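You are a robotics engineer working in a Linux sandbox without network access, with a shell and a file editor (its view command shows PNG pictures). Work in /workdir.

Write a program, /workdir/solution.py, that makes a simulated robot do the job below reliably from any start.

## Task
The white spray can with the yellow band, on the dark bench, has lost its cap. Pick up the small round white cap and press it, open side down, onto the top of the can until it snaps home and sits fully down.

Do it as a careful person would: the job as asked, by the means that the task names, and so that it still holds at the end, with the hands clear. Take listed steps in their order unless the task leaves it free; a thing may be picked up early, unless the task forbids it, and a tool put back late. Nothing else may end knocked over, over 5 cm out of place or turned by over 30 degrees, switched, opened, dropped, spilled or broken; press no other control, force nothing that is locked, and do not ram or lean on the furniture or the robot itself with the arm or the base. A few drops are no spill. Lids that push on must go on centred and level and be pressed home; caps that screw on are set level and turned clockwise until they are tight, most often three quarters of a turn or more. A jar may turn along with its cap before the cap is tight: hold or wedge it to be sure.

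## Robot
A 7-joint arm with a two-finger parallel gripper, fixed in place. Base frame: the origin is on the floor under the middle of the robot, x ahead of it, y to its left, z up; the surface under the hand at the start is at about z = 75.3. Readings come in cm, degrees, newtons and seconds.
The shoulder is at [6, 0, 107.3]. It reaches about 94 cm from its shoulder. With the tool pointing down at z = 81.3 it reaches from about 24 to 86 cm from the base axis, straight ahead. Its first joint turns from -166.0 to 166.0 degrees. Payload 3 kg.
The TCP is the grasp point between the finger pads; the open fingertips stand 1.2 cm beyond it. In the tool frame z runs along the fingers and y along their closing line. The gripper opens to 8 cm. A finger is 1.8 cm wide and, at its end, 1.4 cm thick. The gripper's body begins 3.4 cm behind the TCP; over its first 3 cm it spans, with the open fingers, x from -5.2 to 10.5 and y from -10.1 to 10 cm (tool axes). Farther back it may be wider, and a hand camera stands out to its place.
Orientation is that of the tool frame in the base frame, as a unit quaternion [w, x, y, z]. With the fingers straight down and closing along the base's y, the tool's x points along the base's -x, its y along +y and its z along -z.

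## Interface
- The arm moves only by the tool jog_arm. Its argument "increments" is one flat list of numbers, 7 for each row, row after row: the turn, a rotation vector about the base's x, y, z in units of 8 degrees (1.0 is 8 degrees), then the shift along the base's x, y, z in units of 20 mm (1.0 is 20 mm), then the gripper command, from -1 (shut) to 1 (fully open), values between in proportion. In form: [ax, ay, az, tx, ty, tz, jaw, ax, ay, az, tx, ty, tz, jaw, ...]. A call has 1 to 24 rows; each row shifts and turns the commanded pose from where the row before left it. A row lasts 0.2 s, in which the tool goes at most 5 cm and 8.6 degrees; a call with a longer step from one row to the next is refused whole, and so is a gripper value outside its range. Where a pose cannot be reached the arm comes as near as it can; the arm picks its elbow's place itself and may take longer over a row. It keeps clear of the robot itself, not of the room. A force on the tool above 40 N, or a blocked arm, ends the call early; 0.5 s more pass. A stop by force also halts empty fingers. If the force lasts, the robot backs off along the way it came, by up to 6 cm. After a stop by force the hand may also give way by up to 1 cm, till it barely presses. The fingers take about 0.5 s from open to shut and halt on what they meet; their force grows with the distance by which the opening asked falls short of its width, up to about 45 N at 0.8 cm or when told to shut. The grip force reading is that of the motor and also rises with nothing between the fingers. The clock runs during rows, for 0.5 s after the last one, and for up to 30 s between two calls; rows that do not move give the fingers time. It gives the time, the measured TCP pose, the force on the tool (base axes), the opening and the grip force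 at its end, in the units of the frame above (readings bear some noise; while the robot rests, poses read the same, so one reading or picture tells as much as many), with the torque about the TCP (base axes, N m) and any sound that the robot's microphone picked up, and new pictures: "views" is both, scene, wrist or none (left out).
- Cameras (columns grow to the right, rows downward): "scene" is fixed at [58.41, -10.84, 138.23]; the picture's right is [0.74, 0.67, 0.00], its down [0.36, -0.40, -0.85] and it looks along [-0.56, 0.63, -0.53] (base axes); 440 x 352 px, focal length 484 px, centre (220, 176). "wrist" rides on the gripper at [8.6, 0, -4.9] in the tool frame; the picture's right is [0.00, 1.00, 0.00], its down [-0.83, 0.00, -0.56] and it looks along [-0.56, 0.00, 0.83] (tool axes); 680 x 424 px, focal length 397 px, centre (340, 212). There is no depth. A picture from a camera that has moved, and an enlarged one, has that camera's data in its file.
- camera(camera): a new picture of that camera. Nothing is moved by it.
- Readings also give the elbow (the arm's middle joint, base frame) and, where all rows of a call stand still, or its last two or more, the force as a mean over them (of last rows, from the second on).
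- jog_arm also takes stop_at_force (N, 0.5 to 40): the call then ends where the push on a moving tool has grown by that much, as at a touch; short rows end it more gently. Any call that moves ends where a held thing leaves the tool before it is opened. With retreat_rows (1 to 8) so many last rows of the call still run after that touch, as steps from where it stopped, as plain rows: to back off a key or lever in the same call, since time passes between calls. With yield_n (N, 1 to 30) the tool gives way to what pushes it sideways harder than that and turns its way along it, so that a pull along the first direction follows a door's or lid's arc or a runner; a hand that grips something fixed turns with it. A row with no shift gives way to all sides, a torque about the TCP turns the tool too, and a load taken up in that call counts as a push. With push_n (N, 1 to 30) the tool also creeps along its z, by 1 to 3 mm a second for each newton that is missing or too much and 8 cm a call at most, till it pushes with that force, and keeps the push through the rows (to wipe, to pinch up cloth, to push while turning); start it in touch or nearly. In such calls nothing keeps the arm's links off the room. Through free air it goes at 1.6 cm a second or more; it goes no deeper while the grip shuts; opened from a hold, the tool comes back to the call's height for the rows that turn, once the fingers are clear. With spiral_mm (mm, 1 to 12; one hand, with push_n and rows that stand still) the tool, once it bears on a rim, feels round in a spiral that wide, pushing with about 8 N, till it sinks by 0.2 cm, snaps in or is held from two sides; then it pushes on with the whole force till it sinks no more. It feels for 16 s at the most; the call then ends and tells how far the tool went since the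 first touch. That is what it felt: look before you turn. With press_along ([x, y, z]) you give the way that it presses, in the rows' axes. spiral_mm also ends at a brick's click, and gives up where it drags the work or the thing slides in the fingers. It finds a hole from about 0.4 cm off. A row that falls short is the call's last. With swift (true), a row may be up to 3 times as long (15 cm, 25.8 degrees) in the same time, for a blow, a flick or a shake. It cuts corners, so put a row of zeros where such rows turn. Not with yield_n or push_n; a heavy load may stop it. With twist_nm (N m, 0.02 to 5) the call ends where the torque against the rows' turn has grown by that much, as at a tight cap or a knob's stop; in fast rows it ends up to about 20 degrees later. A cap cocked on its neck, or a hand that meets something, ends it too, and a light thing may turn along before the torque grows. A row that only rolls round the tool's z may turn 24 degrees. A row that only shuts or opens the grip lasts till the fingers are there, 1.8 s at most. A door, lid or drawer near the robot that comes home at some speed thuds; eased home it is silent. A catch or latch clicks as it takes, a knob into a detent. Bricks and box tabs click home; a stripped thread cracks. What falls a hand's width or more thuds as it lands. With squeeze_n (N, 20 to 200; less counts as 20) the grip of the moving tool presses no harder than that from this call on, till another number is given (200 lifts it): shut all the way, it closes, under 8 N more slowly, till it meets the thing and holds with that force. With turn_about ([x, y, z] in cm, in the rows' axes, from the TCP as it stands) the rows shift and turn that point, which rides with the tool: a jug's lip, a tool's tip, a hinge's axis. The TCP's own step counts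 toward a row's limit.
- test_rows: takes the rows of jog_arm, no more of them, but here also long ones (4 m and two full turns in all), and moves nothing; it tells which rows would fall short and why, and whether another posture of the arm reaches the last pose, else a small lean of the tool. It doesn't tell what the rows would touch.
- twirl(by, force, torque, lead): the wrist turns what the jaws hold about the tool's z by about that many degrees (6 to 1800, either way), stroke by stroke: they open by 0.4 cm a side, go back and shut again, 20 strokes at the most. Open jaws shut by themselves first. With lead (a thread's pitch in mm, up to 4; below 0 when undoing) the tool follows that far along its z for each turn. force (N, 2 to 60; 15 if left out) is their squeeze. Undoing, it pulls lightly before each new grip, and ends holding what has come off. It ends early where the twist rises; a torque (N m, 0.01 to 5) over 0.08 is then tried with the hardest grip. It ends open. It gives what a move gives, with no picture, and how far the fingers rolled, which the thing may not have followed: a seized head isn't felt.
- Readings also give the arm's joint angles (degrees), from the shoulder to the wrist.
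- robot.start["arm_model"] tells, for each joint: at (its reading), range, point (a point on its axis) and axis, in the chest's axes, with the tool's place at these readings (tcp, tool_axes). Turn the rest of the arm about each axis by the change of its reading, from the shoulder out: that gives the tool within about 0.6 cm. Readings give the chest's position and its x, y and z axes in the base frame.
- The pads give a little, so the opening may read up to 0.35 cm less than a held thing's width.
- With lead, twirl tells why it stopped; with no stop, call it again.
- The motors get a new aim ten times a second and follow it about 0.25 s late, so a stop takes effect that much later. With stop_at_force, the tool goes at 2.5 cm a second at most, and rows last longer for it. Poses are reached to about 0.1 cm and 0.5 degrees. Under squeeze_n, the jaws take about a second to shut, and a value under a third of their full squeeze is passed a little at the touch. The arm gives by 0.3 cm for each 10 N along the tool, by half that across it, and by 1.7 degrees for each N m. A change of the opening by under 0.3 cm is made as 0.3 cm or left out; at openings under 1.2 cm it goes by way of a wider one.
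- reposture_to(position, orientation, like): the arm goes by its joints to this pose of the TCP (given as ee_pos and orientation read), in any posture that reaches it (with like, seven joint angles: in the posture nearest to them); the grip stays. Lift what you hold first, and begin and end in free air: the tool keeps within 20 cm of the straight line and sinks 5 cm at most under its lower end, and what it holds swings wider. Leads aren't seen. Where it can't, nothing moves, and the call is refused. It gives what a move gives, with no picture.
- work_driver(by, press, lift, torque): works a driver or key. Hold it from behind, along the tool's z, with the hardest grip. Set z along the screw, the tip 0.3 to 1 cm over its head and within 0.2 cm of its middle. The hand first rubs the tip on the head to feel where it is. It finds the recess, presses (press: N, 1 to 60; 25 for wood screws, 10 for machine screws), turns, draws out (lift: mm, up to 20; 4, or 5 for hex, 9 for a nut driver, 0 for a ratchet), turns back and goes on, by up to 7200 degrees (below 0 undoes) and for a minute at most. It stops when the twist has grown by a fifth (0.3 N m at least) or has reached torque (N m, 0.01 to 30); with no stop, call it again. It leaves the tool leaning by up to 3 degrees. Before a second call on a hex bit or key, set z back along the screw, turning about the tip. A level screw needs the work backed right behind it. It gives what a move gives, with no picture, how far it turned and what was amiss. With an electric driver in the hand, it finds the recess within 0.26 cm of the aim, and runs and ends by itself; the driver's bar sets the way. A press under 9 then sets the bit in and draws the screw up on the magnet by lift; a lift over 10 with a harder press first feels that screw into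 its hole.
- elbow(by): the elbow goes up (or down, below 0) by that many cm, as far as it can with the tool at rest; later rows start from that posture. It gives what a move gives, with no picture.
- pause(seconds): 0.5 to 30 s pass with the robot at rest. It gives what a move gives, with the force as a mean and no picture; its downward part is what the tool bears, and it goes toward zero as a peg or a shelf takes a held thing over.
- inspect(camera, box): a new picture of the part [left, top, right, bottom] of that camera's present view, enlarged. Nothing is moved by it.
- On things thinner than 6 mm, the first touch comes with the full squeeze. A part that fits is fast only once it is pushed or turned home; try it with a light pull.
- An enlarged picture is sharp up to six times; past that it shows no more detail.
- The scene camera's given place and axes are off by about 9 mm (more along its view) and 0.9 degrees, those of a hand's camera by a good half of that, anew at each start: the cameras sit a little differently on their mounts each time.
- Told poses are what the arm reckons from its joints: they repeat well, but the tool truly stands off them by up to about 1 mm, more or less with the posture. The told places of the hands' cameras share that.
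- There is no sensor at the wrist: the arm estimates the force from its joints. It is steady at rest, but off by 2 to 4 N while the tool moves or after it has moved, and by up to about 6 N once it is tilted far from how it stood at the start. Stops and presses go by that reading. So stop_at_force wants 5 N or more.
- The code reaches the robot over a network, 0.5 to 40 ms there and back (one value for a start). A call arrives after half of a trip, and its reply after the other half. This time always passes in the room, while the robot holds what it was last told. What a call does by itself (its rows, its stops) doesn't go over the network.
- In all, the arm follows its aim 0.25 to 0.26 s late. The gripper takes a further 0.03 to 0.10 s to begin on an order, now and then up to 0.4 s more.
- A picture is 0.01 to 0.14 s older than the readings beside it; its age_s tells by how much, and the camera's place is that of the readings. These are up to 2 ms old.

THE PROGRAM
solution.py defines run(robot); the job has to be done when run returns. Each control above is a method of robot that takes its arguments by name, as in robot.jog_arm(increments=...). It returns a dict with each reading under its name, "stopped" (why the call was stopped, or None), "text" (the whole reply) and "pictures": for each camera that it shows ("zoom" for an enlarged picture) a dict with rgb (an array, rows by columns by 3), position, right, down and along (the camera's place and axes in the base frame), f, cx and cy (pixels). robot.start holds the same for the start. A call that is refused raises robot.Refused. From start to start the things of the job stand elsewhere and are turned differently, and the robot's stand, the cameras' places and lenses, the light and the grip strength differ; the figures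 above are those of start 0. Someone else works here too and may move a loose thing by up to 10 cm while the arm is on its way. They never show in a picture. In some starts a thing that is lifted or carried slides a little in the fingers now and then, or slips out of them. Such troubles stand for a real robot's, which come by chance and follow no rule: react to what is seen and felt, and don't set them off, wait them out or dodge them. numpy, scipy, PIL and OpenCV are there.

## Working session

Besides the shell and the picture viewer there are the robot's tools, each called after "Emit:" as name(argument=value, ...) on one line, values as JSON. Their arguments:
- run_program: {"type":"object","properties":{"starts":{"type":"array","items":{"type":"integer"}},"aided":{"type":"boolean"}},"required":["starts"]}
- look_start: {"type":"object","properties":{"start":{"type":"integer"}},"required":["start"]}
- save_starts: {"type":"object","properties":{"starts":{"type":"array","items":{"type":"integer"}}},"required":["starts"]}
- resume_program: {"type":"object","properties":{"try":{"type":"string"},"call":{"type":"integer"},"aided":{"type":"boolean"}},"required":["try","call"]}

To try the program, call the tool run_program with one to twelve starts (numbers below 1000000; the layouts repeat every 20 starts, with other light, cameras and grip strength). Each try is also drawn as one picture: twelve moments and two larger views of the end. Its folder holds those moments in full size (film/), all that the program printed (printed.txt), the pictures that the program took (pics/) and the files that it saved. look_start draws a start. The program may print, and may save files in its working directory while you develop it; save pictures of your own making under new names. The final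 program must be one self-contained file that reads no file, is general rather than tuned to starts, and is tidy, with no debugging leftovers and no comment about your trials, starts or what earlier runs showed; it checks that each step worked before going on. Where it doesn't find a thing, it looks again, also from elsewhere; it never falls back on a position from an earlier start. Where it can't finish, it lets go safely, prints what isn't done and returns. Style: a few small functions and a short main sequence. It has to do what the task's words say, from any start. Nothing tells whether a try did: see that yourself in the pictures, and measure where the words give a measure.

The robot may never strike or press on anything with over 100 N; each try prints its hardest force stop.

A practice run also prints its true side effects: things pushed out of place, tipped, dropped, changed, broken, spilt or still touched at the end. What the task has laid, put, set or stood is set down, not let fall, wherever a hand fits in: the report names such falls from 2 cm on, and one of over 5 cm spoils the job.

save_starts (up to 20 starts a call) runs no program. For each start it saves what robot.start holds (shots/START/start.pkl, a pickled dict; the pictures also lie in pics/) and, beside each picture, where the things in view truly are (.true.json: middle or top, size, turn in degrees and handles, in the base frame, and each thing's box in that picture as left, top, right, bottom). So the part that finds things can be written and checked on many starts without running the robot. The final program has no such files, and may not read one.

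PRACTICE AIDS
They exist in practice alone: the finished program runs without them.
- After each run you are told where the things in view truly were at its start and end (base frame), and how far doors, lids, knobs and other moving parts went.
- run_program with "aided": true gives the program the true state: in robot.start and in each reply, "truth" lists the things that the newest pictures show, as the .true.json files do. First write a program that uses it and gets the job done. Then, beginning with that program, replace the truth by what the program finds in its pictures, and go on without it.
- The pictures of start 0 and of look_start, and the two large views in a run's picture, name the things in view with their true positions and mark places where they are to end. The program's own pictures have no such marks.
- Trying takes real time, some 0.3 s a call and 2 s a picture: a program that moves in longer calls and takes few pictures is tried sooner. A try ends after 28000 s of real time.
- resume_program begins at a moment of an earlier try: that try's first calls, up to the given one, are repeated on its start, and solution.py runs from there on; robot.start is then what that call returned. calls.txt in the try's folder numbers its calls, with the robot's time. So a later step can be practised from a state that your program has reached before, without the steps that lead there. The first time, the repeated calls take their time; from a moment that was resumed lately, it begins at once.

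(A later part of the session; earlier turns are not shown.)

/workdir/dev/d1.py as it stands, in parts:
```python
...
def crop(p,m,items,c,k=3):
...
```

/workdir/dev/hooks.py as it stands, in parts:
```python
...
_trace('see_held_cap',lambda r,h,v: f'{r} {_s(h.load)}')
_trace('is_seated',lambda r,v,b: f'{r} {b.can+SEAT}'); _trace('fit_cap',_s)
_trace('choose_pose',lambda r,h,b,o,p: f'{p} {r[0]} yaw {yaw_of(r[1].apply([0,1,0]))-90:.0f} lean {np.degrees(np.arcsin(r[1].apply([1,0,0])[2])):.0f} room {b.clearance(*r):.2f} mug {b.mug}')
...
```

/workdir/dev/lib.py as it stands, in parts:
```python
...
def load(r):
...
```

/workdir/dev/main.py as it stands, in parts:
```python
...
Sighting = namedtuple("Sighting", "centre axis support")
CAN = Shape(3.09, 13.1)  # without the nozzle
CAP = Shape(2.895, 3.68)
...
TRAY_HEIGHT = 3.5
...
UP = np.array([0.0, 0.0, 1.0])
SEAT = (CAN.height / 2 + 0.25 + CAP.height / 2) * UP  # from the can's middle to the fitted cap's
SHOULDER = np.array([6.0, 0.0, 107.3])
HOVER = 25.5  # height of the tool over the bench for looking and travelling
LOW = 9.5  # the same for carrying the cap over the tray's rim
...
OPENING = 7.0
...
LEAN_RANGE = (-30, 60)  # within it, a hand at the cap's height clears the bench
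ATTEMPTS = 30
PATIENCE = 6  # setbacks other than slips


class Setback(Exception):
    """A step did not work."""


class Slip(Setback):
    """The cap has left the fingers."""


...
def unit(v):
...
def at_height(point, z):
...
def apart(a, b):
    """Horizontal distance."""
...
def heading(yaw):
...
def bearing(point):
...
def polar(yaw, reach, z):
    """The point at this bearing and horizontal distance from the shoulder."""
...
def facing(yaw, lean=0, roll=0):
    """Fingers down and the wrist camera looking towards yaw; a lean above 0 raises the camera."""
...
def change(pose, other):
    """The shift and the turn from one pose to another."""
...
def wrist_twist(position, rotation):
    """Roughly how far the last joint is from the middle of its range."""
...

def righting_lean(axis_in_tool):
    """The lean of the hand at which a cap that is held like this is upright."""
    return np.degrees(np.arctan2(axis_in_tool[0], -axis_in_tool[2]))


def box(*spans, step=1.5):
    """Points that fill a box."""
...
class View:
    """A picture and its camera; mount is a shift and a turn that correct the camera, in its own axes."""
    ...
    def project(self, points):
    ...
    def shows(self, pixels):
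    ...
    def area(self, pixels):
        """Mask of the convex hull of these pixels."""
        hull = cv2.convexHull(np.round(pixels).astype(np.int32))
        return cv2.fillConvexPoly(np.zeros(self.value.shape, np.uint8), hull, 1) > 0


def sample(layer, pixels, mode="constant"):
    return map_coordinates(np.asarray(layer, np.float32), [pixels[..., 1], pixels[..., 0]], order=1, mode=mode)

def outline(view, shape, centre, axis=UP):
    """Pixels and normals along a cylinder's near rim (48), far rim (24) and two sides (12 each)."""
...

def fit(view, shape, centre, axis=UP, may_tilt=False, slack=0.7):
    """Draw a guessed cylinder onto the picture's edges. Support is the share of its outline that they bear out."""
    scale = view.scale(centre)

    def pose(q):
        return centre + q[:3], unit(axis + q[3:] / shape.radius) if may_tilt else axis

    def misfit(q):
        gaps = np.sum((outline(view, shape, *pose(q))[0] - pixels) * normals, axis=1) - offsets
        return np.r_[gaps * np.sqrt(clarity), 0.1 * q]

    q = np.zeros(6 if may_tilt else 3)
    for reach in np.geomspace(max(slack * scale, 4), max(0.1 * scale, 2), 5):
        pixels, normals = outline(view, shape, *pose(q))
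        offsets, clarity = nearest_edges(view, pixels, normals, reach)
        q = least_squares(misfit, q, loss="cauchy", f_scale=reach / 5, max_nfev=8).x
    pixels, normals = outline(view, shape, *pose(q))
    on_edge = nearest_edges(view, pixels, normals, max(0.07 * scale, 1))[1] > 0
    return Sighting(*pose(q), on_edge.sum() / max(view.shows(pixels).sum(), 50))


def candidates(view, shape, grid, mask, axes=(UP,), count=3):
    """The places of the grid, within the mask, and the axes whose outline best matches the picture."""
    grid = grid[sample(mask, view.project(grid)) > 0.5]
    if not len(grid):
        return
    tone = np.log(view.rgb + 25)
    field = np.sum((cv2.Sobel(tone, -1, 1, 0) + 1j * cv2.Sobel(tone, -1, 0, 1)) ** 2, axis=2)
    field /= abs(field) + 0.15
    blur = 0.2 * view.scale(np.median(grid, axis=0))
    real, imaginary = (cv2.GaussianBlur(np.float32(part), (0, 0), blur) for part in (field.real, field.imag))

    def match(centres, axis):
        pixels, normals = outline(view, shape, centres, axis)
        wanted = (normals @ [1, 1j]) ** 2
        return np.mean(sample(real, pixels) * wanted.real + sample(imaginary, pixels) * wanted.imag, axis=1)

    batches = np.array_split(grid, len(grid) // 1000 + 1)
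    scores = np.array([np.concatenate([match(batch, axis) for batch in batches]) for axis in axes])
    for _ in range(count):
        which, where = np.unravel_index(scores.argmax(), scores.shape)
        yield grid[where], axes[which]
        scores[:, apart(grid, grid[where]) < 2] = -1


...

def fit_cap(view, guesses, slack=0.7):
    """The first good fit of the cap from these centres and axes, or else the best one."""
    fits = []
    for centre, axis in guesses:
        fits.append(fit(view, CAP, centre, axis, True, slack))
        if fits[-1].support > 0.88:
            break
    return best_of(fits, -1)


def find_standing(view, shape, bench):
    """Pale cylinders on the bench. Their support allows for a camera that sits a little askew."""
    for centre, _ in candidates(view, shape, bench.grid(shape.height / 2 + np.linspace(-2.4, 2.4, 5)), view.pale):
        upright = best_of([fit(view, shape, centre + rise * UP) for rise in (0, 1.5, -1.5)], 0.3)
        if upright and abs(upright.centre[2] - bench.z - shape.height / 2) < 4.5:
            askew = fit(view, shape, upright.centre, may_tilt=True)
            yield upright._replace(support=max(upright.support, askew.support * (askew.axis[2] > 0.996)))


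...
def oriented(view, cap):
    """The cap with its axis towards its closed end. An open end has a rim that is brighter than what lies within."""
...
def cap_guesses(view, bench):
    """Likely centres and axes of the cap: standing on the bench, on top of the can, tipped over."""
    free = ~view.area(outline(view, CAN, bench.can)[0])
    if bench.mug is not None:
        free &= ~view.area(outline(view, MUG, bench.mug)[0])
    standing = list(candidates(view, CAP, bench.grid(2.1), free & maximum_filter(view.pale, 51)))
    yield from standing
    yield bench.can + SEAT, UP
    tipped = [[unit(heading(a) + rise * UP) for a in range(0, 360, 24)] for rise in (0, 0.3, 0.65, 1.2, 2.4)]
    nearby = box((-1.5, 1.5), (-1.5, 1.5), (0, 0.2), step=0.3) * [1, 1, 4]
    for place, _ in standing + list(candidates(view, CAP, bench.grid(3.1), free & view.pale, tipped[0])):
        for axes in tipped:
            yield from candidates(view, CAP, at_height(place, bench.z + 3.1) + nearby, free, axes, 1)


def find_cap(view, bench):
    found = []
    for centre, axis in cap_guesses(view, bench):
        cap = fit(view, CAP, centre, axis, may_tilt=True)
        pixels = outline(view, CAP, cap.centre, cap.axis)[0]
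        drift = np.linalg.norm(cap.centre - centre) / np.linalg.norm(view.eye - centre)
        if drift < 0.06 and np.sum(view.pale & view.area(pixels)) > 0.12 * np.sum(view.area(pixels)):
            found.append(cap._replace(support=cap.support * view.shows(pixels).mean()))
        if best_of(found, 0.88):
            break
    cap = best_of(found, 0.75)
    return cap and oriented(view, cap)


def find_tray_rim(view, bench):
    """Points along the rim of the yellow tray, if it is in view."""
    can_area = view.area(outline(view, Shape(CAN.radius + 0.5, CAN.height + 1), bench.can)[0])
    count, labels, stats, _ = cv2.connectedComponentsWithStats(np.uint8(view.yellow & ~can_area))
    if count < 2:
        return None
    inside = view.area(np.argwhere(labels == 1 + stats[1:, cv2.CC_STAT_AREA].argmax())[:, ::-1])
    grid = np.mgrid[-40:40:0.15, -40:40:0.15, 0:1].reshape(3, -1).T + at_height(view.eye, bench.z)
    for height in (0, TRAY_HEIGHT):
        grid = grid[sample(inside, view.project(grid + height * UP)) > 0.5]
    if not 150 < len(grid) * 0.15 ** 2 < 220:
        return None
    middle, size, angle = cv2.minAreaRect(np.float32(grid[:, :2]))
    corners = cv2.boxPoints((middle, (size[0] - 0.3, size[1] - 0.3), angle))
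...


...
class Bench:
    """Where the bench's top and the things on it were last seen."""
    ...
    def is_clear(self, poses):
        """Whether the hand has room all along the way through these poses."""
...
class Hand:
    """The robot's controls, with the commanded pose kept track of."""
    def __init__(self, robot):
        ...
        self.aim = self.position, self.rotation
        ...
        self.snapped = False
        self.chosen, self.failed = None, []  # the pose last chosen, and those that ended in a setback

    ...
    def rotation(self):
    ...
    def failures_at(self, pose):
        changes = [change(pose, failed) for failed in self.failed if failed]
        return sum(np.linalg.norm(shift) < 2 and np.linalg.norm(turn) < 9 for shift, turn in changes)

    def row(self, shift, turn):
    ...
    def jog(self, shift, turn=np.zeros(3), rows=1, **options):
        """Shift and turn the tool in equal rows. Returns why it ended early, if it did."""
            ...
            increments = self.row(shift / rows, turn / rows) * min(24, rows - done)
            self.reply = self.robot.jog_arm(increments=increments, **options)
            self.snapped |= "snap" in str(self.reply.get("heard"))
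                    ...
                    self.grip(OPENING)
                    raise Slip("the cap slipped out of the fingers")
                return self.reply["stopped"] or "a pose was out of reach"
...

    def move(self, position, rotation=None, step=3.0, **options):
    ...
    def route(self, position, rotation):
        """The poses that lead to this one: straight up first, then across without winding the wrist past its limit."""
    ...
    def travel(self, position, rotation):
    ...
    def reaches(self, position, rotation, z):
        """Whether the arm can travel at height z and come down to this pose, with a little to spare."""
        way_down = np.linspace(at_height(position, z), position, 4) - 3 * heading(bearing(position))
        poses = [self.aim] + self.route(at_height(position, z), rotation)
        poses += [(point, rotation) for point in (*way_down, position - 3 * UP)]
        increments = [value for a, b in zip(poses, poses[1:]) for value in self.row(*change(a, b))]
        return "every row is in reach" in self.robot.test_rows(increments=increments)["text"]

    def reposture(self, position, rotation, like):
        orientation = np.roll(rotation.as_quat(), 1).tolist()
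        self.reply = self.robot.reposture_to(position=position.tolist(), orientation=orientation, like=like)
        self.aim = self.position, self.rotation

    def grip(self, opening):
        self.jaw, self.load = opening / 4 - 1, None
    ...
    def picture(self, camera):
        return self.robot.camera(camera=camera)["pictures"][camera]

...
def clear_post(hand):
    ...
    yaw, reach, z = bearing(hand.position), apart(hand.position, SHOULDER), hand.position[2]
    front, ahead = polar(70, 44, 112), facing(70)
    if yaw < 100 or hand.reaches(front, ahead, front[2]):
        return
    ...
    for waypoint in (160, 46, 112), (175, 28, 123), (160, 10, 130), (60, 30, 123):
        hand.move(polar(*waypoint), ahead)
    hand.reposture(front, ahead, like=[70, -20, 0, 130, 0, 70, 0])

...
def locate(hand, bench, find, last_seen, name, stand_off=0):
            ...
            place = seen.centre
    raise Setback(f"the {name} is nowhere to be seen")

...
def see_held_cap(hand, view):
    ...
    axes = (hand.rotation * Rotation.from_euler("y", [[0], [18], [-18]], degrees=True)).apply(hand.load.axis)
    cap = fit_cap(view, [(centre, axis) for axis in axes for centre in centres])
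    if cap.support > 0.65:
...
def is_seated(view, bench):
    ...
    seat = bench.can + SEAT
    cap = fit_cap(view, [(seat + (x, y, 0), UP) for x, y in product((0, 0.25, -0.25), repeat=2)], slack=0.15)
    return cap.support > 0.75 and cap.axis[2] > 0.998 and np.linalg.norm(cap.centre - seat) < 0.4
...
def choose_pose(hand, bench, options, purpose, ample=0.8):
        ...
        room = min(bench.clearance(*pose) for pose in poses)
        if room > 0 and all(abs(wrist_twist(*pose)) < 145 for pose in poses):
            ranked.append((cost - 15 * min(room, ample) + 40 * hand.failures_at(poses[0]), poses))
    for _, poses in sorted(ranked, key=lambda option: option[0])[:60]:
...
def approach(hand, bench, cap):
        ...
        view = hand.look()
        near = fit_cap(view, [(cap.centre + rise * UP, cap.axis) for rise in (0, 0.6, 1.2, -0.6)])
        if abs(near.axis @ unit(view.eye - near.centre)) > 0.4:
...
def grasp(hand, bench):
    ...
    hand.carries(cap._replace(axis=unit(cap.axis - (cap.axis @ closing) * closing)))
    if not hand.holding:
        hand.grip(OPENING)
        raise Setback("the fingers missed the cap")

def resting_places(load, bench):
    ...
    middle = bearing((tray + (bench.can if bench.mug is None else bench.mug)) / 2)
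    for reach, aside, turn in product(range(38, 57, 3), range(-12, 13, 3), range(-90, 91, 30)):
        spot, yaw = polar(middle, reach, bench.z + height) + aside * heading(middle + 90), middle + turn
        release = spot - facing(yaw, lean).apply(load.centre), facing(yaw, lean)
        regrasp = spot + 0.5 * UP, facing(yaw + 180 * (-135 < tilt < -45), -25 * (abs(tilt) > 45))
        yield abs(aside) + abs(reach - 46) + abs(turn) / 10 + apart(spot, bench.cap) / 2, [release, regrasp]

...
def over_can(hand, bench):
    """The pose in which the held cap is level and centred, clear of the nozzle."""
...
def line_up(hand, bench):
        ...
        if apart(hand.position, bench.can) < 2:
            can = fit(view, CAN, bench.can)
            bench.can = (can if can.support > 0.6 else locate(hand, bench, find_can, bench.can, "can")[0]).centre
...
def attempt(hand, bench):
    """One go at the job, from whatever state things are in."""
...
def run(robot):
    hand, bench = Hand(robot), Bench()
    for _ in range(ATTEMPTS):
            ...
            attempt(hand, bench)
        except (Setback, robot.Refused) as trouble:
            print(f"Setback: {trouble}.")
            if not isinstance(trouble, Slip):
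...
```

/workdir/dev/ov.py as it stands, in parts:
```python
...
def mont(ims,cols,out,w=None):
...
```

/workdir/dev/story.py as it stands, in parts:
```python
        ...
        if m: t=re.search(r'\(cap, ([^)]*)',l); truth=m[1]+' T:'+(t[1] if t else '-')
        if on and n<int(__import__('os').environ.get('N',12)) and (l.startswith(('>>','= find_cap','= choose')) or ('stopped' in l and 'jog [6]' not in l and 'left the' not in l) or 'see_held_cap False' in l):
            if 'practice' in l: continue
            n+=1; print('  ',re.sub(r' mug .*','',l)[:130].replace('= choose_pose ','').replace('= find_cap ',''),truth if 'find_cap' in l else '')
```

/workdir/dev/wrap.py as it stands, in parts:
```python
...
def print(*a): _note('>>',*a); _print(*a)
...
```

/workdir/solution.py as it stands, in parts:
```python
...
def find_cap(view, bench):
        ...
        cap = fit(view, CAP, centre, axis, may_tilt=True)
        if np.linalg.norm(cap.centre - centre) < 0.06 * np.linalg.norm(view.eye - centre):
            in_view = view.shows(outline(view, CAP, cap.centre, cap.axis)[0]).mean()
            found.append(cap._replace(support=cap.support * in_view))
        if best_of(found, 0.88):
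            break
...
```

```bash
cd /workdir/dev; python3 - <<'E'
s=open('main.py').read()
s=s.replace('''        pixels = outline(view, CAP, cap.centre, cap.axis)[0]
        drift = np.linalg.norm(cap.centre - centre) / np.linalg.norm(view.eye - centre)
        if drift < 0.06 and np.sum(view.pale & view.area(pixels)) > 0.12 * np.sum(view.area(pixels)):
            found.append(cap._replace(support=cap.support * view.shows(pixels).mean()))
''','''        if np.linalg.norm(cap.centre - centre) < 0.06 * np.linalg.norm(view.eye - centre):
            in_view = view.shows(outline(view, CAP, cap.centre, cap.axis)[0]).mean()
            found.append(cap._replace(support=cap.support * in_view))
''')
s=s.replace('''def candidates(view, shape, grid, mask, axes=(UP,), count=3):
    """The places of the grid, within the mask, and the axes whose outline best matches the picture."""
    grid = grid[sample(mask, view.project(grid)) > 0.5]
''','''def candidates(view, shape, grid, axes=(UP,), count=3):
    """The places of the grid and the axes whose outline best matches the picture."""
''')
s=s.replace('''        return cv2.fillConvexPoly(np.zeros(self.value.shape, np.uint8), hull, 1) > 0
''','''        return cv2.fillConvexPoly(np.zeros(self.value.shape, np.uint8), hull, 1) > 0

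    def within(self, mask, points):
        return points[sample(mask, self.project(points)) > 0.5]
''')
s=s.replace('''    for centre, _ in candidates(view, shape, bench.grid(shape.height / 2 + np.linspace(-2.4, 2.4, 5)), view.pale):
''','''    grid = view.within(view.pale, bench.grid(shape.height / 2 + np.linspace(-2.4, 2.4, 5)))
    for centre, _ in candidates(view, shape, grid):
''')
s=s.replace('''    for height in (0, TRAY_HEIGHT):
        grid = grid[sample(inside, view.project(grid + height * UP)) > 0.5]
''','''    grid = view.within(inside, view.within(inside, grid) + TRAY_HEIGHT * UP)
''')
a=s.index('    standing = list(candidates'); b=s.index('def find_cap')
s=s[:a]+'''    standing = list(candidates(view, CAP, view.within(free & maximum_filter(view.pale, 51), bench.grid(2.1))))
    yield from standing
    nearby = box((-1.5, 1.5), (-1.5, 1.5), (0, 0.2), step=0.3) * [1, 1, 4]
    yield from candidates(view, CAP, bench.can + SEAT + nearby / 2, count=1)
    tipped = [[unit(heading(a) + rise * UP) for a in range(0, 360, 24)] for rise in (0, 0.3, 0.65, 1.2, 2.4)]
    lying = list(candidates(view, CAP, view.within(free & view.pale, bench.grid(3.1)), tipped[0]))
    places = [at_height(place, bench.z + 3.1) for place, _ in standing + lying] + [bench.can + SEAT]
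    for place, axes in product(places, tipped):
        yield from candidates(view, CAP, place + nearby, axes, count=1)


'''+s[b:]
s=s.replace('''ATTEMPTS = 30
PATIENCE = 6  # setbacks other than slips


class Setback(Exception):
    """A step did not work."""


class Slip(Setback):
    """The cap has left the fingers."""
''','''PATIENCE = 40  # each attempt uses up 1, each setback its cost


class Setback(Exception):
    """A step did not work."""

    def __init__(self, reason, cost=4):
        super().__init__(reason)
        self.cost = cost
''')
s=s.replace('raise Slip("the cap slipped out of the fingers")','raise Setback("the cap slipped out of the fingers", cost=0)')
s=s.replace('raise Setback(f"the {name} is nowhere to be seen")','raise Setback(f"the {name} is nowhere to be seen", cost=12)')
a=s.index('    hand, bench = Hand(robot), Bench()'); b=s.index('    try:\n        finish')
s=s[:a]+'''    hand, bench, patience = Hand(robot), Bench(), PATIENCE
    while patience > 0 and not hand.snapped:
        patience -= 1
        try:
            attempt(hand, bench)
        except Setback as setback:
            print(f"Setback: {setback}.")
            patience -= setback.cost
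            hand.failed.append((hand.chosen, setback.cost))
'''+s[b:]
s=s.replace('''    except (Setback, robot.Refused) as trouble:
        print(f"Not done: {trouble}.")''','''    except Setback as setback:
        print(f"Not done: {setback}.")''')
s=s.replace('''        self.chosen, self.failed = None, []  # the pose last chosen, and those that ended in a setback''','''        self.chosen, self.failed = self.aim, []  # the pose last chosen; those that ended in a setback, with its cost''')
s=s.replace('''        changes = [change(pose, failed) for failed in self.failed if failed]
        return sum(np.linalg.norm(shift) < 2 and np.linalg.norm(turn) < 9 for shift, turn in changes)
''','''        return sum(cost for failed, cost in self.failed if all(np.linalg.norm(change(pose, failed), axis=1) < (2, 9)))

    def call(self, control, **arguments):
        try:
            return getattr(self.robot, control)(**arguments)
        except self.robot.Refused as refusal:
            raise Setback(refusal) from refusal
''')
s=s.replace("40 * hand.failures_at","10 * hand.failures_at")
s=s.replace('self.robot.jog_arm(','self.call("jog_arm", ').replace('self.robot.test_rows(','self.call("test_rows", ').replace('self.robot.reposture_to(','self.call("reposture_to", ').replace('self.robot.camera(','self.call("camera", ')
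open('main.py','w').write(s)
E
python3 c2.py | head -3
cat > drop2.py <<'E'

# ---- practice: let the cap fall once over the can
_line_up=line_up; _state={'n':0}
def line_up(hand,bench):
    if _state['n']==0 and hand.holds_upright:
        _state['n']=1
        rng=np.random.default_rng(int(abs(hand.robot.start['ee_pos'][0])*100))
        p,r=over_can(hand,bench); d=rng.choice([0,.5,1,1.5,2.2])
        hand.travel(p+d*heading(rng.uniform(0,360)),r)
        hand.grip(OPENING)
        raise Setback(f'practice drop {d}',0)
    return _line_up(hand,bench)
E
cd ..; cat dev/main.py dev/wrap.py dev/hooks.py dev/drop2.py > solution.py
```

```text
visible 117 found 115 time 3.066637963391422
true support [0.76 0.77 0.78 0.79 0.82 0.83 0.85 0.86 0.88 0.89 0.91 0.91 0.92 0.93 0.93 0.93 0.93 0.93 0.94 0.94]
false support [0.78 0.79 0.79 0.89 0.9  0.93 0.96 0.97]
```

Emit:
run_program(starts=[2,3,5,8,10,11,13], aided=true)

```text
start 2: the program ran to its end; ended at 228 s after 134 calls; force stops 0; side effects: none; picture: runs/024_start2/film.png
truly, at the start (base frame, cm): spray can middle [19.6, 33.3, 82.7], turned -139.0 degrees; cotton rag middle [41.1, 49.8, 75.0], its own corners [[43.4, 37.4, 75.0], [53.5, 52.1, 75.0], [38.7, 62.0, 75.0], [28.9, 47.6, 75.0]], 100% lying open
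truly, at the end (base frame, cm): spray can middle [19.6, 33.2, 82.7], turned -139.0 degrees; spray can cap middle [19.6, 33.2, 90.1], turned 62.0 degrees; cotton rag middle [41.0, 49.8, 75.0], its own corners [[43.2, 37.4, 75.0], [53.4, 52.0, 75.0], [38.8, 62.1, 75.0], [28.7, 47.6, 75.0]], 100% lying open; counting tray middle [28.3, 62.5, 76.7], turned 45.0 degrees
Setback: practice drop 1.5.
Setback: the cap slipped out of the fingers.
Setback: the cap is not where it was seen.
Done: the cap has snapped home and sits fully down on the can.

start 3: the program ran to its end; ended at 70 s after 55 calls; force stops 0; side effects: none; picture: runs/024_start3/film.png
truly, at the start (base frame, cm): spray can middle [16.2, 53.1, 83.7], turned 42.0 degrees; spray can cap middle [28.8, 69.3, 78.2], turned 43.0 degrees; cotton rag middle [41.0, 56.1, 76.0], its own corners [[42.8, 43.7, 76.0], [53.5, 57.9, 76.0], [39.2, 68.4, 76.0], [28.8, 54.4, 76.0]], 100% lying open; counting tray middle [28.8, 69.3, 77.7], turned 43.0 degrees
truly, at the end (base frame, cm): spray can middle [16.2, 53.1, 83.7], turned 42.0 degrees; spray can cap middle [16.2, 53.1, 91.1], turned 42.0 degrees; counting tray middle [28.8, 69.3, 77.7], turned 43.0 degrees; cotton rag middle [41.0, 56.1, 76.0], its own corners [[42.8, 43.7, 76.0], [53.5, 57.9, 76.0], [39.2, 68.4, 76.0], [28.8, 54.4, 76.0]], 100% lying open
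Setback: practice drop 0.0.
Done: the cap has snapped home and sits fully down on the can.

start 5: the program ran to its end; ended at 551 s after 183 calls; force stops 0; side effects: spray can/cap tipped; picture: runs/024_start5/film.png
truly, at the start (base frame, cm): spray can middle [41.7, -5.8, 82.2], turned -75.0 degrees
truly, at the end (base frame, cm): spray can middle [41.7, -5.8, 82.2], turned -75.0 degrees; spray can cap middle [42.8, -8.0, 89.1], turned 8.0 degrees; cotton rag middle [62.9, 6.0, 74.6], its own corners [[55.7, -4.3, 74.6], [73.2, -1.1, 74.6], [69.8, 16.3, 74.6], [52.7, 13.1, 74.6]], 100% lying open
Setback: practice drop 1.5.
Setback: the cap is nowhere to be seen.
Setback: the cap is nowhere to be seen.
Setback: the cap is nowhere to be seen.
Not done: the cap has not snapped home on the can.

start 8: the program ran to its end; ended at 69 s after 55 calls; force stops 0; side effects: none; picture: runs/024_start8/film.png
truly, at the start (base frame, cm): spray can middle [50.9, 27.8, 82.3], turned -141.0 degrees; piercing punch middle [40.2, 55.2, 86.5], turned 151.0 degrees; piercing punch middle [48.9, 54.2, 86.5], turned -5.0 degrees; piercing punch middle [31.4, 55.2, 86.5], turned -10.0 degrees; piercing punch middle [58.1, 53.6, 86.5], turned -46.0 degrees; spray can cap middle [64.7, 23.6, 76.9], turned -5.0 degrees; counting tray middle [64.7, 23.6, 76.3], turned -5.0 degrees; piercing punch middle [66.8, 52.1, 86.5], turned -45.0 degrees
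truly, at the end (base frame, cm): spray can middle [50.9, 27.8, 82.3], turned -141.0 degrees; spray can cap middle [50.9, 27.8, 89.7], turned -6.0 degrees; counting tray middle [64.7, 23.6, 76.3], turned -5.0 degrees; piercing punch middle [48.9, 54.2, 86.5], turned -5.0 degrees; piercing punch middle [58.1, 53.6, 86.5], turned -46.0 degrees; piercing punch middle [66.8, 52.1, 86.5], turned -45.0 degrees; cotton rag middle [63.2, 5.6, 74.7], its own corners [[55.2, -4.1, 74.7], [72.9, -2.4, 74.7], [71.1, 15.3, 74.7], [53.7, 13.6, 74.7]], 100% lying open; mug middle [83.6, 8.9, 79.3], turned -5.0 degrees
Setback: practice drop 0.0.
Done: the cap has snapped home and sits fully down on the can.

start 10: the program ran to its end; ended at 474 s after 170 calls; force stops 0; side effects: spray can/cap tipped; spray can/cap on the floor; picture: runs/024_start10/film.png
truly, at the start (base frame, cm): spray can middle [16.6, 38.0, 83.3], turned 93.0 degrees; cotton rag middle [37.3, 53.4, 75.7], its own corners [[39.8, 41.0, 75.7], [49.7, 55.8, 75.7], [34.8, 65.6, 75.7], [25.1, 51.0, 75.7]], 100% lying open; spray can cap middle [24.3, 65.9, 77.9], turned 46.0 degrees; counting tray middle [24.3, 65.9, 77.4], turned 46.0 degrees; mug middle [47.6, 71.3, 80.4], turned 46.0 degrees
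truly, at the end (base frame, cm): spray can middle [16.6, 38.0, 83.3], turned 93.0 degrees
Setback: practice drop 2.2.
Setback: the cap is nowhere to be seen.
Setback: the cap is nowhere to be seen.
Setback: the cap is nowhere to be seen.
Not done: the cap has not snapped home on the can.

start 11: the program ran to its end; ended at 170 s after 107 calls; force stops 0; side effects: spray can/cap tipped; picture: runs/024_start11/film.png
truly, at the start (base frame, cm): spray can middle [29.9, 27.6, 81.7], turned -18.0 degrees
truly, at the end (base frame, cm): spray can middle [29.9, 27.6, 81.7], turned -18.0 degrees; spray can cap middle [15.7, 41.5, 77.0], turned -25.0 degrees; counting tray middle [27.0, 65.1, 75.8], turned 48.0 degrees; cotton rag middle [40.4, 53.1, 74.1], its own corners [[43.4, 40.9, 74.1], [52.7, 56.0, 74.1], [37.5, 65.2, 74.1], [28.4, 50.3, 74.1]], 100% lying open; piercing punch middle [-6.9, 71.0, 85.9], turned 48.0 degrees; piercing punch middle [-0.9, 77.9, 85.9], turned 7.0 degrees
Setback: the cap slipped out of the fingers.
Setback: the cap is not where it was seen.
Setback: the cap is not where it was seen.
Setback: the cap is not where it was seen.
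Setback: a pose was out of reach.
Setback: a pose was out of reach.
Setback: the cap is nowhere to be seen.
Not done: the cap has not snapped home on the can.

start 13: the program ran to its end; ended at 434 s after 162 calls; force stops 0; side effects: spray can/cap tipped; spray can/cap on the floor; picture: runs/024_start13/film.png
truly, at the start (base frame, cm): spray can middle [32.2, 35.9, 83.4], turned 16.0 degrees; piercing punch middle [-11.1, 61.1, 87.6], turned 39.0 degrees; piercing punch middle [-5.3, 67.6, 87.6], turned -160.0 degrees
truly, at the end (base frame, cm): spray can middle [32.2, 35.9, 83.4], turned 16.0 degrees
Setback: practice drop 1.5.
Setback: the cap is nowhere to be seen.
Setback: the cap is nowhere to be seen.
Setback: the cap is nowhere to be seen.
Not done: the cap has not snapped home on the can.
```

```bash
cd /workdir; sed -i "s/'= find_cap','= choose'/'= find_cap','= fit_cap','= choose'/; s/if 'find_cap' in l else/if '_cap ' in l else/" dev/story.py; N=36 python3 dev/story.py 024 11;  N=12 python3 dev/story.py 024 2; grep -a 'out of reach,' runs/024_start11/trace.txt | cut -c1-250
```

```text
== 024_start11
   >> Setback: the cap slipped out of the fingers. 
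   [29.69 64.12 76.39] [-0.01 -0.06 -1. ] 0.91 #29 T:29.7, 64.2, 76.3, 180
   [29.74 64.2 76.29] [-0.05 -0.02 -1. ] 0.88 #32 T:29.7, 64.2, 76.3, 180
   grasp the cap [29.74 64.2 77.09] yaw -230 lean -30 room 0.34 
   = fit_cap [29.76 64.13 77.41] [ 0.15 -0.13 -0.98] 0.66 #37 T:29.7, 64.2, 76.3, 180
   >> Setback: the cap is not where it was seen. 
   [29.87 64.23 77.25] [-0.26 -0.48 0.84] 0.88 #41 T:29.7, 64.2, 76.3, 180
   grasp the cap [29.87 64.23 78.78] yaw 62 lean -0 room 0.10 
   = fit_cap [30.26 64.87 77.66] [-0.29 -0.46 0.84] 0.66 #46 T:29.7, 64.2, 76.3, 180
   >> Setback: the cap is not where it was seen. 
   [29.52 63.32 78.4 ] [-0.24 -0.54 0.81] 0.89 #50 T:29.7, 64.2, 76.3, 180
   grasp the cap [29.52 63.32 79.13] yaw 66 lean -30 room 0.11 
   = fit_cap [29.53 63.75 78.06] [-0.11 -0.34 0.94] 0.60 #55 T:29.7, 64.2, 76.3, 180
   >> Setback: the cap is not where it was seen. 
   [29.72 64.2 76.29] [-0.04 -0.03 -1. ] 0.89 #59 T:29.7, 64.2, 76.3, 180
   grasp the cap [29.72 64.2 77.09] yaw -230 lean -20 room 0.36 
   = fit_cap [29.72 64.15 76.39] [ 0.01 -0.02 -1. ] 0.66 #64 T:29.7, 64.2, 76.3, 180
   set the cap down [15.8 41.62 77.27] yaw 65 lean 60 room 2.74 
   [15.66 41.37 77.21] [-0.43 -0.9 -0.01] 0.98 #77 T:15.7, 41.5, 77.0, 90
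   grasp the cap [15.66 41.37 77.62] yaw 65 lean -30 room 3.17 
   = fit_cap [15.71 41.52 77.01] [-0.43 -0.9 -0. ] 0.97 #82 T:15.7, 41.5, 77.0, 90
   >> Setback: a pose was out of reach. 
   >> Setback: a pose was out of reach. 
   [15.38 43.36 78.92] [ 0.45 0.89 -0.01] 0.97 #82 T:15.7, 41.5, 77.0, 90
   [15.36 43.39 78.98] [ 0.45 0.89 -0.01] 0.96 #82 T:15.7, 41.5, 77.0, 90
   [15.35 43.37 78.96] [ 0.45 0.9 -0.02] 0.97 #82 T:15.7, 41.5, 77.0, 90
   [15.35 43.38 78.98] [ 0.45 0.89 -0.01] 0.97 #82 T:15.7, 41.5, 77.0, 90
   [15.41 43.35 78.87] [ 0.45 0.89 -0.01] 0.97 #82 T:15.7, 41.5, 77.0, 90
   [15.4 43.35 78.87] [ 0.45 0.89 -0.01] 0.97 #82 T:15.7, 41.5, 77.0, 90
   [15.38 43.36 78.92] [ 0.45 0.89 -0.01] 0.97 #82 T:15.7, 41.5, 77.0, 90
   [15.42 43.35 78.85] [ 0.45 0.89 -0.02] 0.95 #82 T:15.7, 41.5, 77.0, 90
   [15.48 43.29 78.73] [ 0.45 0.9 -0.01] 0.95 #82 T:15.7, 41.5, 77.0, 90
   >> Setback: the cap is nowhere to be seen. 
   >> Not done: the cap has not snapped home on the can. 
== 024_start2
   None #30 T:49.8, 45.5, 77.0, 177
   [47.19 44.93 78.99] [0.07 0.01 1. ] 0.98 #30 T:49.8, 45.5, 77.0, 177
   [49.89 45.61 76.97] [-0.08 0.01 -1. ] 0.99 #34 T:49.8, 45.5, 77.0, 177
   [49.91 45.69 76.82] [-0.09 0.02 -1. ] 0.93 #37 T:49.8, 45.5, 77.0, 177
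   grasp the cap [49.91 45.69 77.61] yaw -14 lean -30 room 2.40 
   = fit_cap [49.83 45.41 77.1 ] [-0.05 0.03 -1. ] 0.98 #42 T:49.8, 45.5, 77.0, 177
   set the cap down [39.22 39.28 77.81] yaw -237 lean 60 room 2.37 
   >> Setback: the cap slipped out of the fingers. 
   [49.89 45.45 76.78] [-0.09 0.02 -1. ] 0.93 #52 T:49.7, 45.5, 77.0, 177
   grasp the cap [49.89 45.45 77.58] yaw -6 lean -30 room 2.71 
   = fit_cap [49.81 45.41 77.1 ] [-0.05 0.03 -1. ] 0.98 #57 T:49.7, 45.5, 77.0, 177
   set the cap down [39.42 39.28 77.83] yaw -237 lean 60 room 2.47 
#83 jog [8] t=137.0 p=[15.66, 41.55, 80.13] F=[0.4, 2.0, -0.9] w=6.98 {out of reach, approached as far as the arm can: row 13 (row 13: joint 6 at its end (1 is at the shoulder); short by 0.}
#86 jog [] t=140.9 p=[15.29, 39.93, 99.35] F=[-0.1, 2.2, -0.2] w=6.98 {out of reach, approached as far as the arm can: row 2 (row 2: joint 5, 6 at its end (1 is at the shoulder); short by 0}
```

```bash
cd /workdir/dev; python3 - <<'E'
from d1 import *
L,tr,m,b=load('024_11')
for i in range(78,92):
    if 'joint angles' in L[i][2]: print(i,L[i][0],L[i][2]['ee_pos'],L[i][2]['joint angles'])
    elif L[i][0]=='test_rows': print(i,L[i][2]['text'][:150])
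print([j['range'] for j in L[0][2]['arm_model']['joints']] if 'joints' in L[0][2]['arm_model'] else L[0][2]['arm_model'])
ims=[]; c=np.array([29.7,64.2,76.3])
for i in 32,37,41,46,64:
    p=L[i][2]['pictures']['wrist']; v=M.View(p,m); s=M.fit(v,M.CAP,c,M.UP,True,.2); print(s); ims.append(crop(p,m,[(M.CAP,s)],c))
mont(ims,5,'/workdir/pics/a.png',380)
E
```

```text
78 jog_arm [14.35, 36.07, 99.48] [77.7, -25.2, -0.8, 156.6, -0.3, 48.7, 0.4]
79 every row is in reach
80 jog_arm [15.61, 41.37, 94.51] [45.6, -14.3, 29.8, 167.2, -18.6, -4.0, 30.9]
81 jog_arm [15.66, 41.42, 82.57] [-51.0, -27.2, 128.3, 162.8, -20.3, -31.4, 41.7]
83 jog_arm [15.66, 41.55, 80.13] [-73.3, -26.1, 154.7, 161.5, -0.4, -33.2, 22.3]
84 every row is in reach
85 jog_arm [15.63, 41.58, 99.42] [-35.5, 9.3, 128.5, 139.1, 132.0, -27.8, -113.3]
86 jog_arm [15.29, 39.93, 99.35] [-40.4, 4.0, 124.3, 131.3, 162.8, -32.6, -152.1]
87 would fall short: row 1, 2, 3, 4, 5, 6 (row 1: joint 5, 6 at its end (1 is at the shoulder); short by 3.4 cm and 22.0 degrees; another posture of the 
89 would fall short: row 1, 2, 3, 4, 5, 6 (row 1: joint 5, 6 at its end (1 is at the shoulder); short by 7.8 cm and 22.0 degrees; another posture of the 
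91 would fall short: row 1, 2, 3, 4, 5, 6 (row 1: joint 5, 6 at its end (1 is at the shoulder); short by 19.6 cm and 29.0 degrees; another posture of the
{'at': [39.85, -32.03, 0.64, 141.12, 0.37, 70.88, 40.22], 'range': [[-164.0, 164.0], [-99.0, 99.0], [-164.0, 164.0], [6.0, 174.0], [-164.0, 164.0], [-33.0, 179.0], [-209.0, 119.0]], 'point': [[6.0, 0.0, 0.0], [6.0, 0.0, 0.0], [-6.86, -10.74, 26.79], [-1.55, -6.19, 31.17], [28.16, 19.06, 26.4], [28.16, 19.06, 26.4], [34.87, 24.75, 15.71]], 'axis': [[0.0, 0.0, 1.0], [-0.6408, 0.7677, 0.0], [-0.4071, -0.3398, 0.8478], [-0.648, 0.7616, -0.0059], [0.721, 0.6109, -0.3271], [-0.6464, 0.763, 0.0003], [0.0002, 0.0005, -1.0]], 'slides': [False, False, False, False, False, False, False], 'tcp': [34.88, 24.75, 5.71], 'tool_axes': [[-1.0, -0.0009, -0.0002], [-0.0009, 1.0, 0.0005], [0.0002, 0.0005, -1.0]]}
Sighting(centre=array([29.7 , 64.07, 76.51]), axis=array([-0.  , -0.01,  1.  ]), support=np.float64(0.9479166666666666))
Sighting(centre=array([29.73, 64.16, 76.36]), axis=array([-0.01,  0.01,  1.  ]), support=np.float64(0.625))
Sighting(centre=array([29.7 , 64.13, 76.48]), axis=array([-0.  , -0.02,  1.  ]), support=np.float64(0.9375))
Sighting(centre=array([29.71, 64.17, 76.37]), axis=array([ 0., -0.,  1.]), support=np.float64(1.0))
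Sighting(centre=array([29.72, 64.16, 76.35]), axis=array([0., 0., 1.]), support=np.float64(0.65625))
```

View /workdir/pics/a.png

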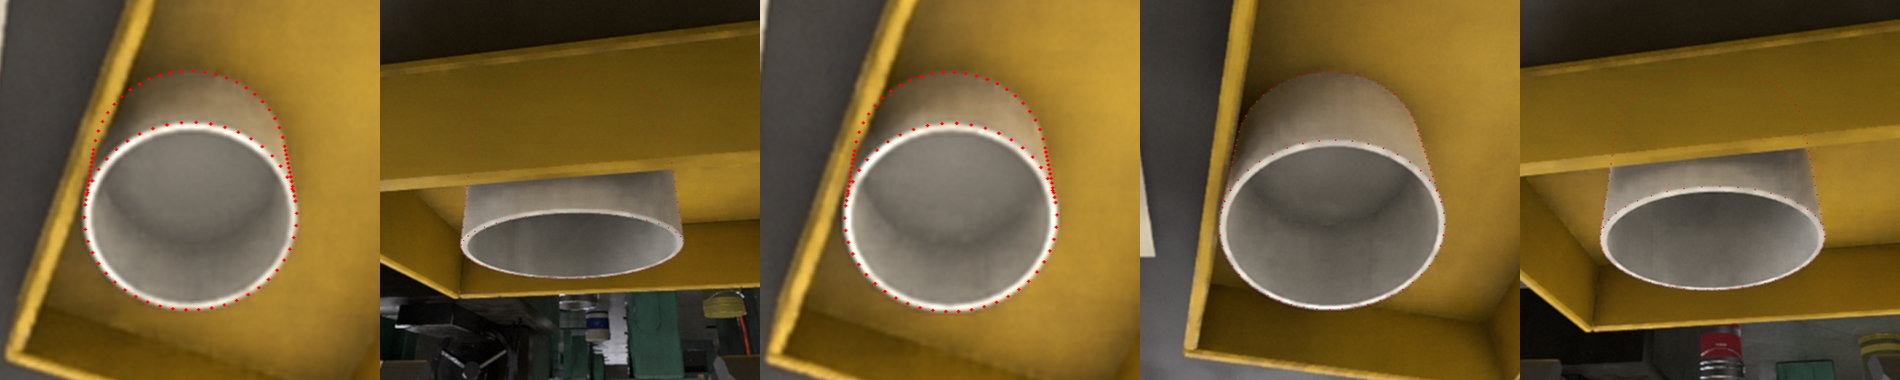

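```bash
cd /workdir/dev; python3 - <<'E'
s=open('main.py').read()
a=s.index('def fit_cap'); b=s.index('def find_standing')
s=s[:a]+'''def first_good(sightings, enough=0.9):
    """The best of sightings that come in the order of their likelihood; a later one has to be clearly better."""
    best = Sighting(np.zeros(3), UP, 0)
    for sighting in sightings:
        if sighting.support > best.support + 0.05:
            best = sighting
        if best.support > enough:
            break
    return best


'''+s[b:]
a=s.index('def find_cap'); b=s.index('def find_tray_rim')
s=s[:a]+'''def find_cap(view, bench):
    def sightings():
        for centre, axis in cap_guesses(view, bench):
            for slack in 0.3, 0.7:
                cap = fit(view, CAP, centre, axis, slack)
                if np.linalg.norm(cap.centre - centre) < 0.06 * np.linalg.norm(view.eye - centre):
                    in_view = view.shows(outline(view, CAP, cap.centre, cap.axis)[0]).mean()
                    yield cap._replace(support=cap.support * in_view)

    cap = first_good(sightings())
    return oriented(view, cap) if cap.support > 0.75 else None


'''+s[b:]
s=s.replace("def first_good(sightings, enough=0.9)","def first_good(sightings)").replace("best.support > enough","best.support > 0.9")
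s=s.replace("def fit(view, shape, centre, axis=UP, may_tilt=False, slack=0.7):","def fit(view, shape, centre, axis=UP, slack=0.7, may_tilt=True):")
s=s.replace("fit(view, shape, centre + rise * UP) for","fit(view, shape, centre + rise * UP, may_tilt=False) for").replace("fit(view, CAN, bench.can)","fit(view, CAN, bench.can, may_tilt=False)").replace(", may_tilt=True)\n",")\n")
s=s.replace("fit_cap(view, [(centre, axis) for axis in axes for centre in centres])","first_good(fit(view, CAP, centre, axis) for axis in axes for centre in centres)")
s=s.replace("fit_cap(view, [(seat + (x, y, 0), UP) for x, y in product((0, 0.25, -0.25), repeat=2)], slack=0.15)","first_good(fit(view, CAP, seat + (x, y, 0), slack=0.15) for x, y in product((0, 0.25, -0.25), repeat=2))")
s=s.replace("fit_cap(view, [(cap.centre + rise * UP, cap.axis) for rise in (0, 0.6, 1.2, -0.6)])","first_good(fit(view, CAP, cap.centre + rise * UP, cap.axis, 0.5) for rise in (0, 0.6, 1.2, -0.6))")
s=s.replace('''        way_down = np.linspace(at_height(position, z), position, 4) - 3 * heading(bearing(position))
        poses = [self.aim] + self.route(at_height(position, z), rotation)
        poses += [(point, rotation) for point in (*way_down, position - 3 * UP)]
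''','''        poses = [self.aim] + self.route(at_height(position, z), rotation) + [(position - 3 * UP, rotation)]
''')
s=s.replace('''def righting_lean(''','''def is_awkward(position, rotation):
    """Whether the pose would wind the wrist to its limit, or fold it back against the forearm."""
    return abs(wrist_twist(position, rotation)) > 145 or apart(position - rotation.apply(45 * UP), SHOULDER) < 26


def righting_lean(''')
s=s.replace("all(abs(wrist_twist(*pose)) < 145 for pose in poses)","not any(is_awkward(*pose) for pose in poses)")
a=s.index('    def reposture'); b=s.index('    def grip')
s=s[:a]+'''    def straighten(self, yaw):
        """Rise, and go by the joints to the plain posture at this bearing."""
        self.jog(max(HIGH - self.aim[0][2], 0) * UP, rows=12)
        position, orientation = polar(yaw, 44, HIGH).tolist(), np.roll(facing(yaw).as_quat(), 1).tolist()
        like = [float(yaw), -20, 0, 130, 0, 70, 0]
        self.reply = self.call("reposture_to", position=position, orientation=orientation, like=like)
        self.aim = self.position, self.rotation

'''+s[b:]
s=s.replace('''    front, ahead = polar(70, 44, 112), facing(70)
    if yaw < 100 or hand.reaches(front, ahead, front[2]):''','''    if yaw < 100 or hand.reaches(polar(70, 44, HIGH), facing(70), HIGH):''').replace("hand.move(polar(*waypoint), ahead)","hand.move(polar(*waypoint), facing(70))").replace("    hand.reposture(front, ahead, like=[70, -20, 0, 130, 0, 70, 0])","    hand.straighten(70)")
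s=s.replace("HOVER = 25.5 ","HIGH = 112  # height over the floor at which the arm may change its posture\nHOVER = 25.5 ")
s=s.replace('''    if not hand.holding:
        grasp(hand, bench)
''','''    if np.abs(hand.reply["joint angles"])[[2, 4]].max() > 110 and not hand.holding:
        hand.straighten(bearing(bench.can))
    if not hand.holding:
        grasp(hand, bench)
''')
s=s.replace("product(range(38, 57, 3),","product(range(41, 60, 3),").replace("abs(reach - 46)","abs(reach - 48)").replace("-25 * (abs(tilt) > 45))","-20 * (abs(tilt) > 45))")
open('main.py','w').write(s)
h=open('hooks.py').read().replace("'fit_cap'","'first_good'"); open('hooks.py','w').write(h)
E
sed -i "s/= fit_cap/= first_good/; s/if '_cap ' in l else/if '_cap ' in l or 'first_g' in l else/" story.py; sed -i 's/raise Slip(.practice drop.)/raise Setback("practice drop",0)/' drop.py; grep -n "fit(" main.py | cut -c1-170; python3 c2.py
```

```text
184:def fit(view, shape, centre, axis=UP, slack=0.7, may_tilt=True):
191:    def misfit(q):
247:        upright = best_of([fit(view, shape, centre + rise * UP, may_tilt=False) for rise in (0, 1.5, -1.5)], 0.3)
249:            askew = fit(view, shape, upright.centre)
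295:                cap = fit(view, CAP, centre, axis, slack)
544:        can = fit(view, CAN, can.centre)
560:    cap = first_good(fit(view, CAP, centre, axis) for axis in axes for centre in centres)
569:    cap = first_good(fit(view, CAP, seat + (x, y, 0), slack=0.15) for x, y in product((0, 0.25, -0.25), repeat=2))
616:        near = first_good(fit(view, CAP, cap.centre + rise * UP, cap.axis, 0.5) for rise in (0, 0.6, 1.2, -0.6))
686:            can = fit(view, CAN, bench.can, may_tilt=False)
720:    cap = fit(hand.look(), CAP, bench.cap + 0.3 * UP, slack=0.4)
visible 117 found 115 time 3.8103508636746066
true support [0.77 0.86 0.88 0.89 0.89 0.91 0.92 0.93 0.93 0.93 0.93 0.93 0.94 0.94 0.94 0.94 0.94 0.94 0.95 0.95]
false support [0.76 0.76 0.77 0.78 0.79 0.89 0.89 0.94 0.96 0.97]
err [0.35 0.35 0.36 0.36 0.37 0.4  0.5  0.61 0.62 0.74 0.81 1.04]
019_start42 52 180 32 None; 019_start42 55 180 30 None; 
```

```bash
cd /workdir; cat > dev/drop.py <<'E'

# ---- practice: let the cap fall once, to exercise the recovery
_line_up=line_up; _state={'n':0}
def line_up(hand,bench):
    if _state['n']==0 and hand.holds_upright:
        _state['n']=1
        rng=np.random.default_rng(int(abs(hand.robot.start['ee_pos'][0])*100)+SEED)
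        p=at_height(bench.cap,bench.z+rng.uniform(10,14))+np.r_[rng.uniform(-2,2,2),0]
        hand.move(at_height(hand.aim[0],p[2]))
        for k in range(30):
            r=facing(bearing(p)+rng.uniform(-50,90),rng.choice([-40,-30,30,45]),0)
            if bench.is_clear([hand.aim,(p,r),(at_height(p,100),r)]) and hand.reaches(p,r,100): break
        else: r=hand.aim[1]
        hand.move(p,r)
        hand.grip(OPENING)
        raise Setback('practice drop',0)
    return _line_up(hand,bench)
SEED=0
E
cat dev/main.py dev/wrap.py dev/hooks.py dev/drop.py > solution.py
```

```text
(no output)
```

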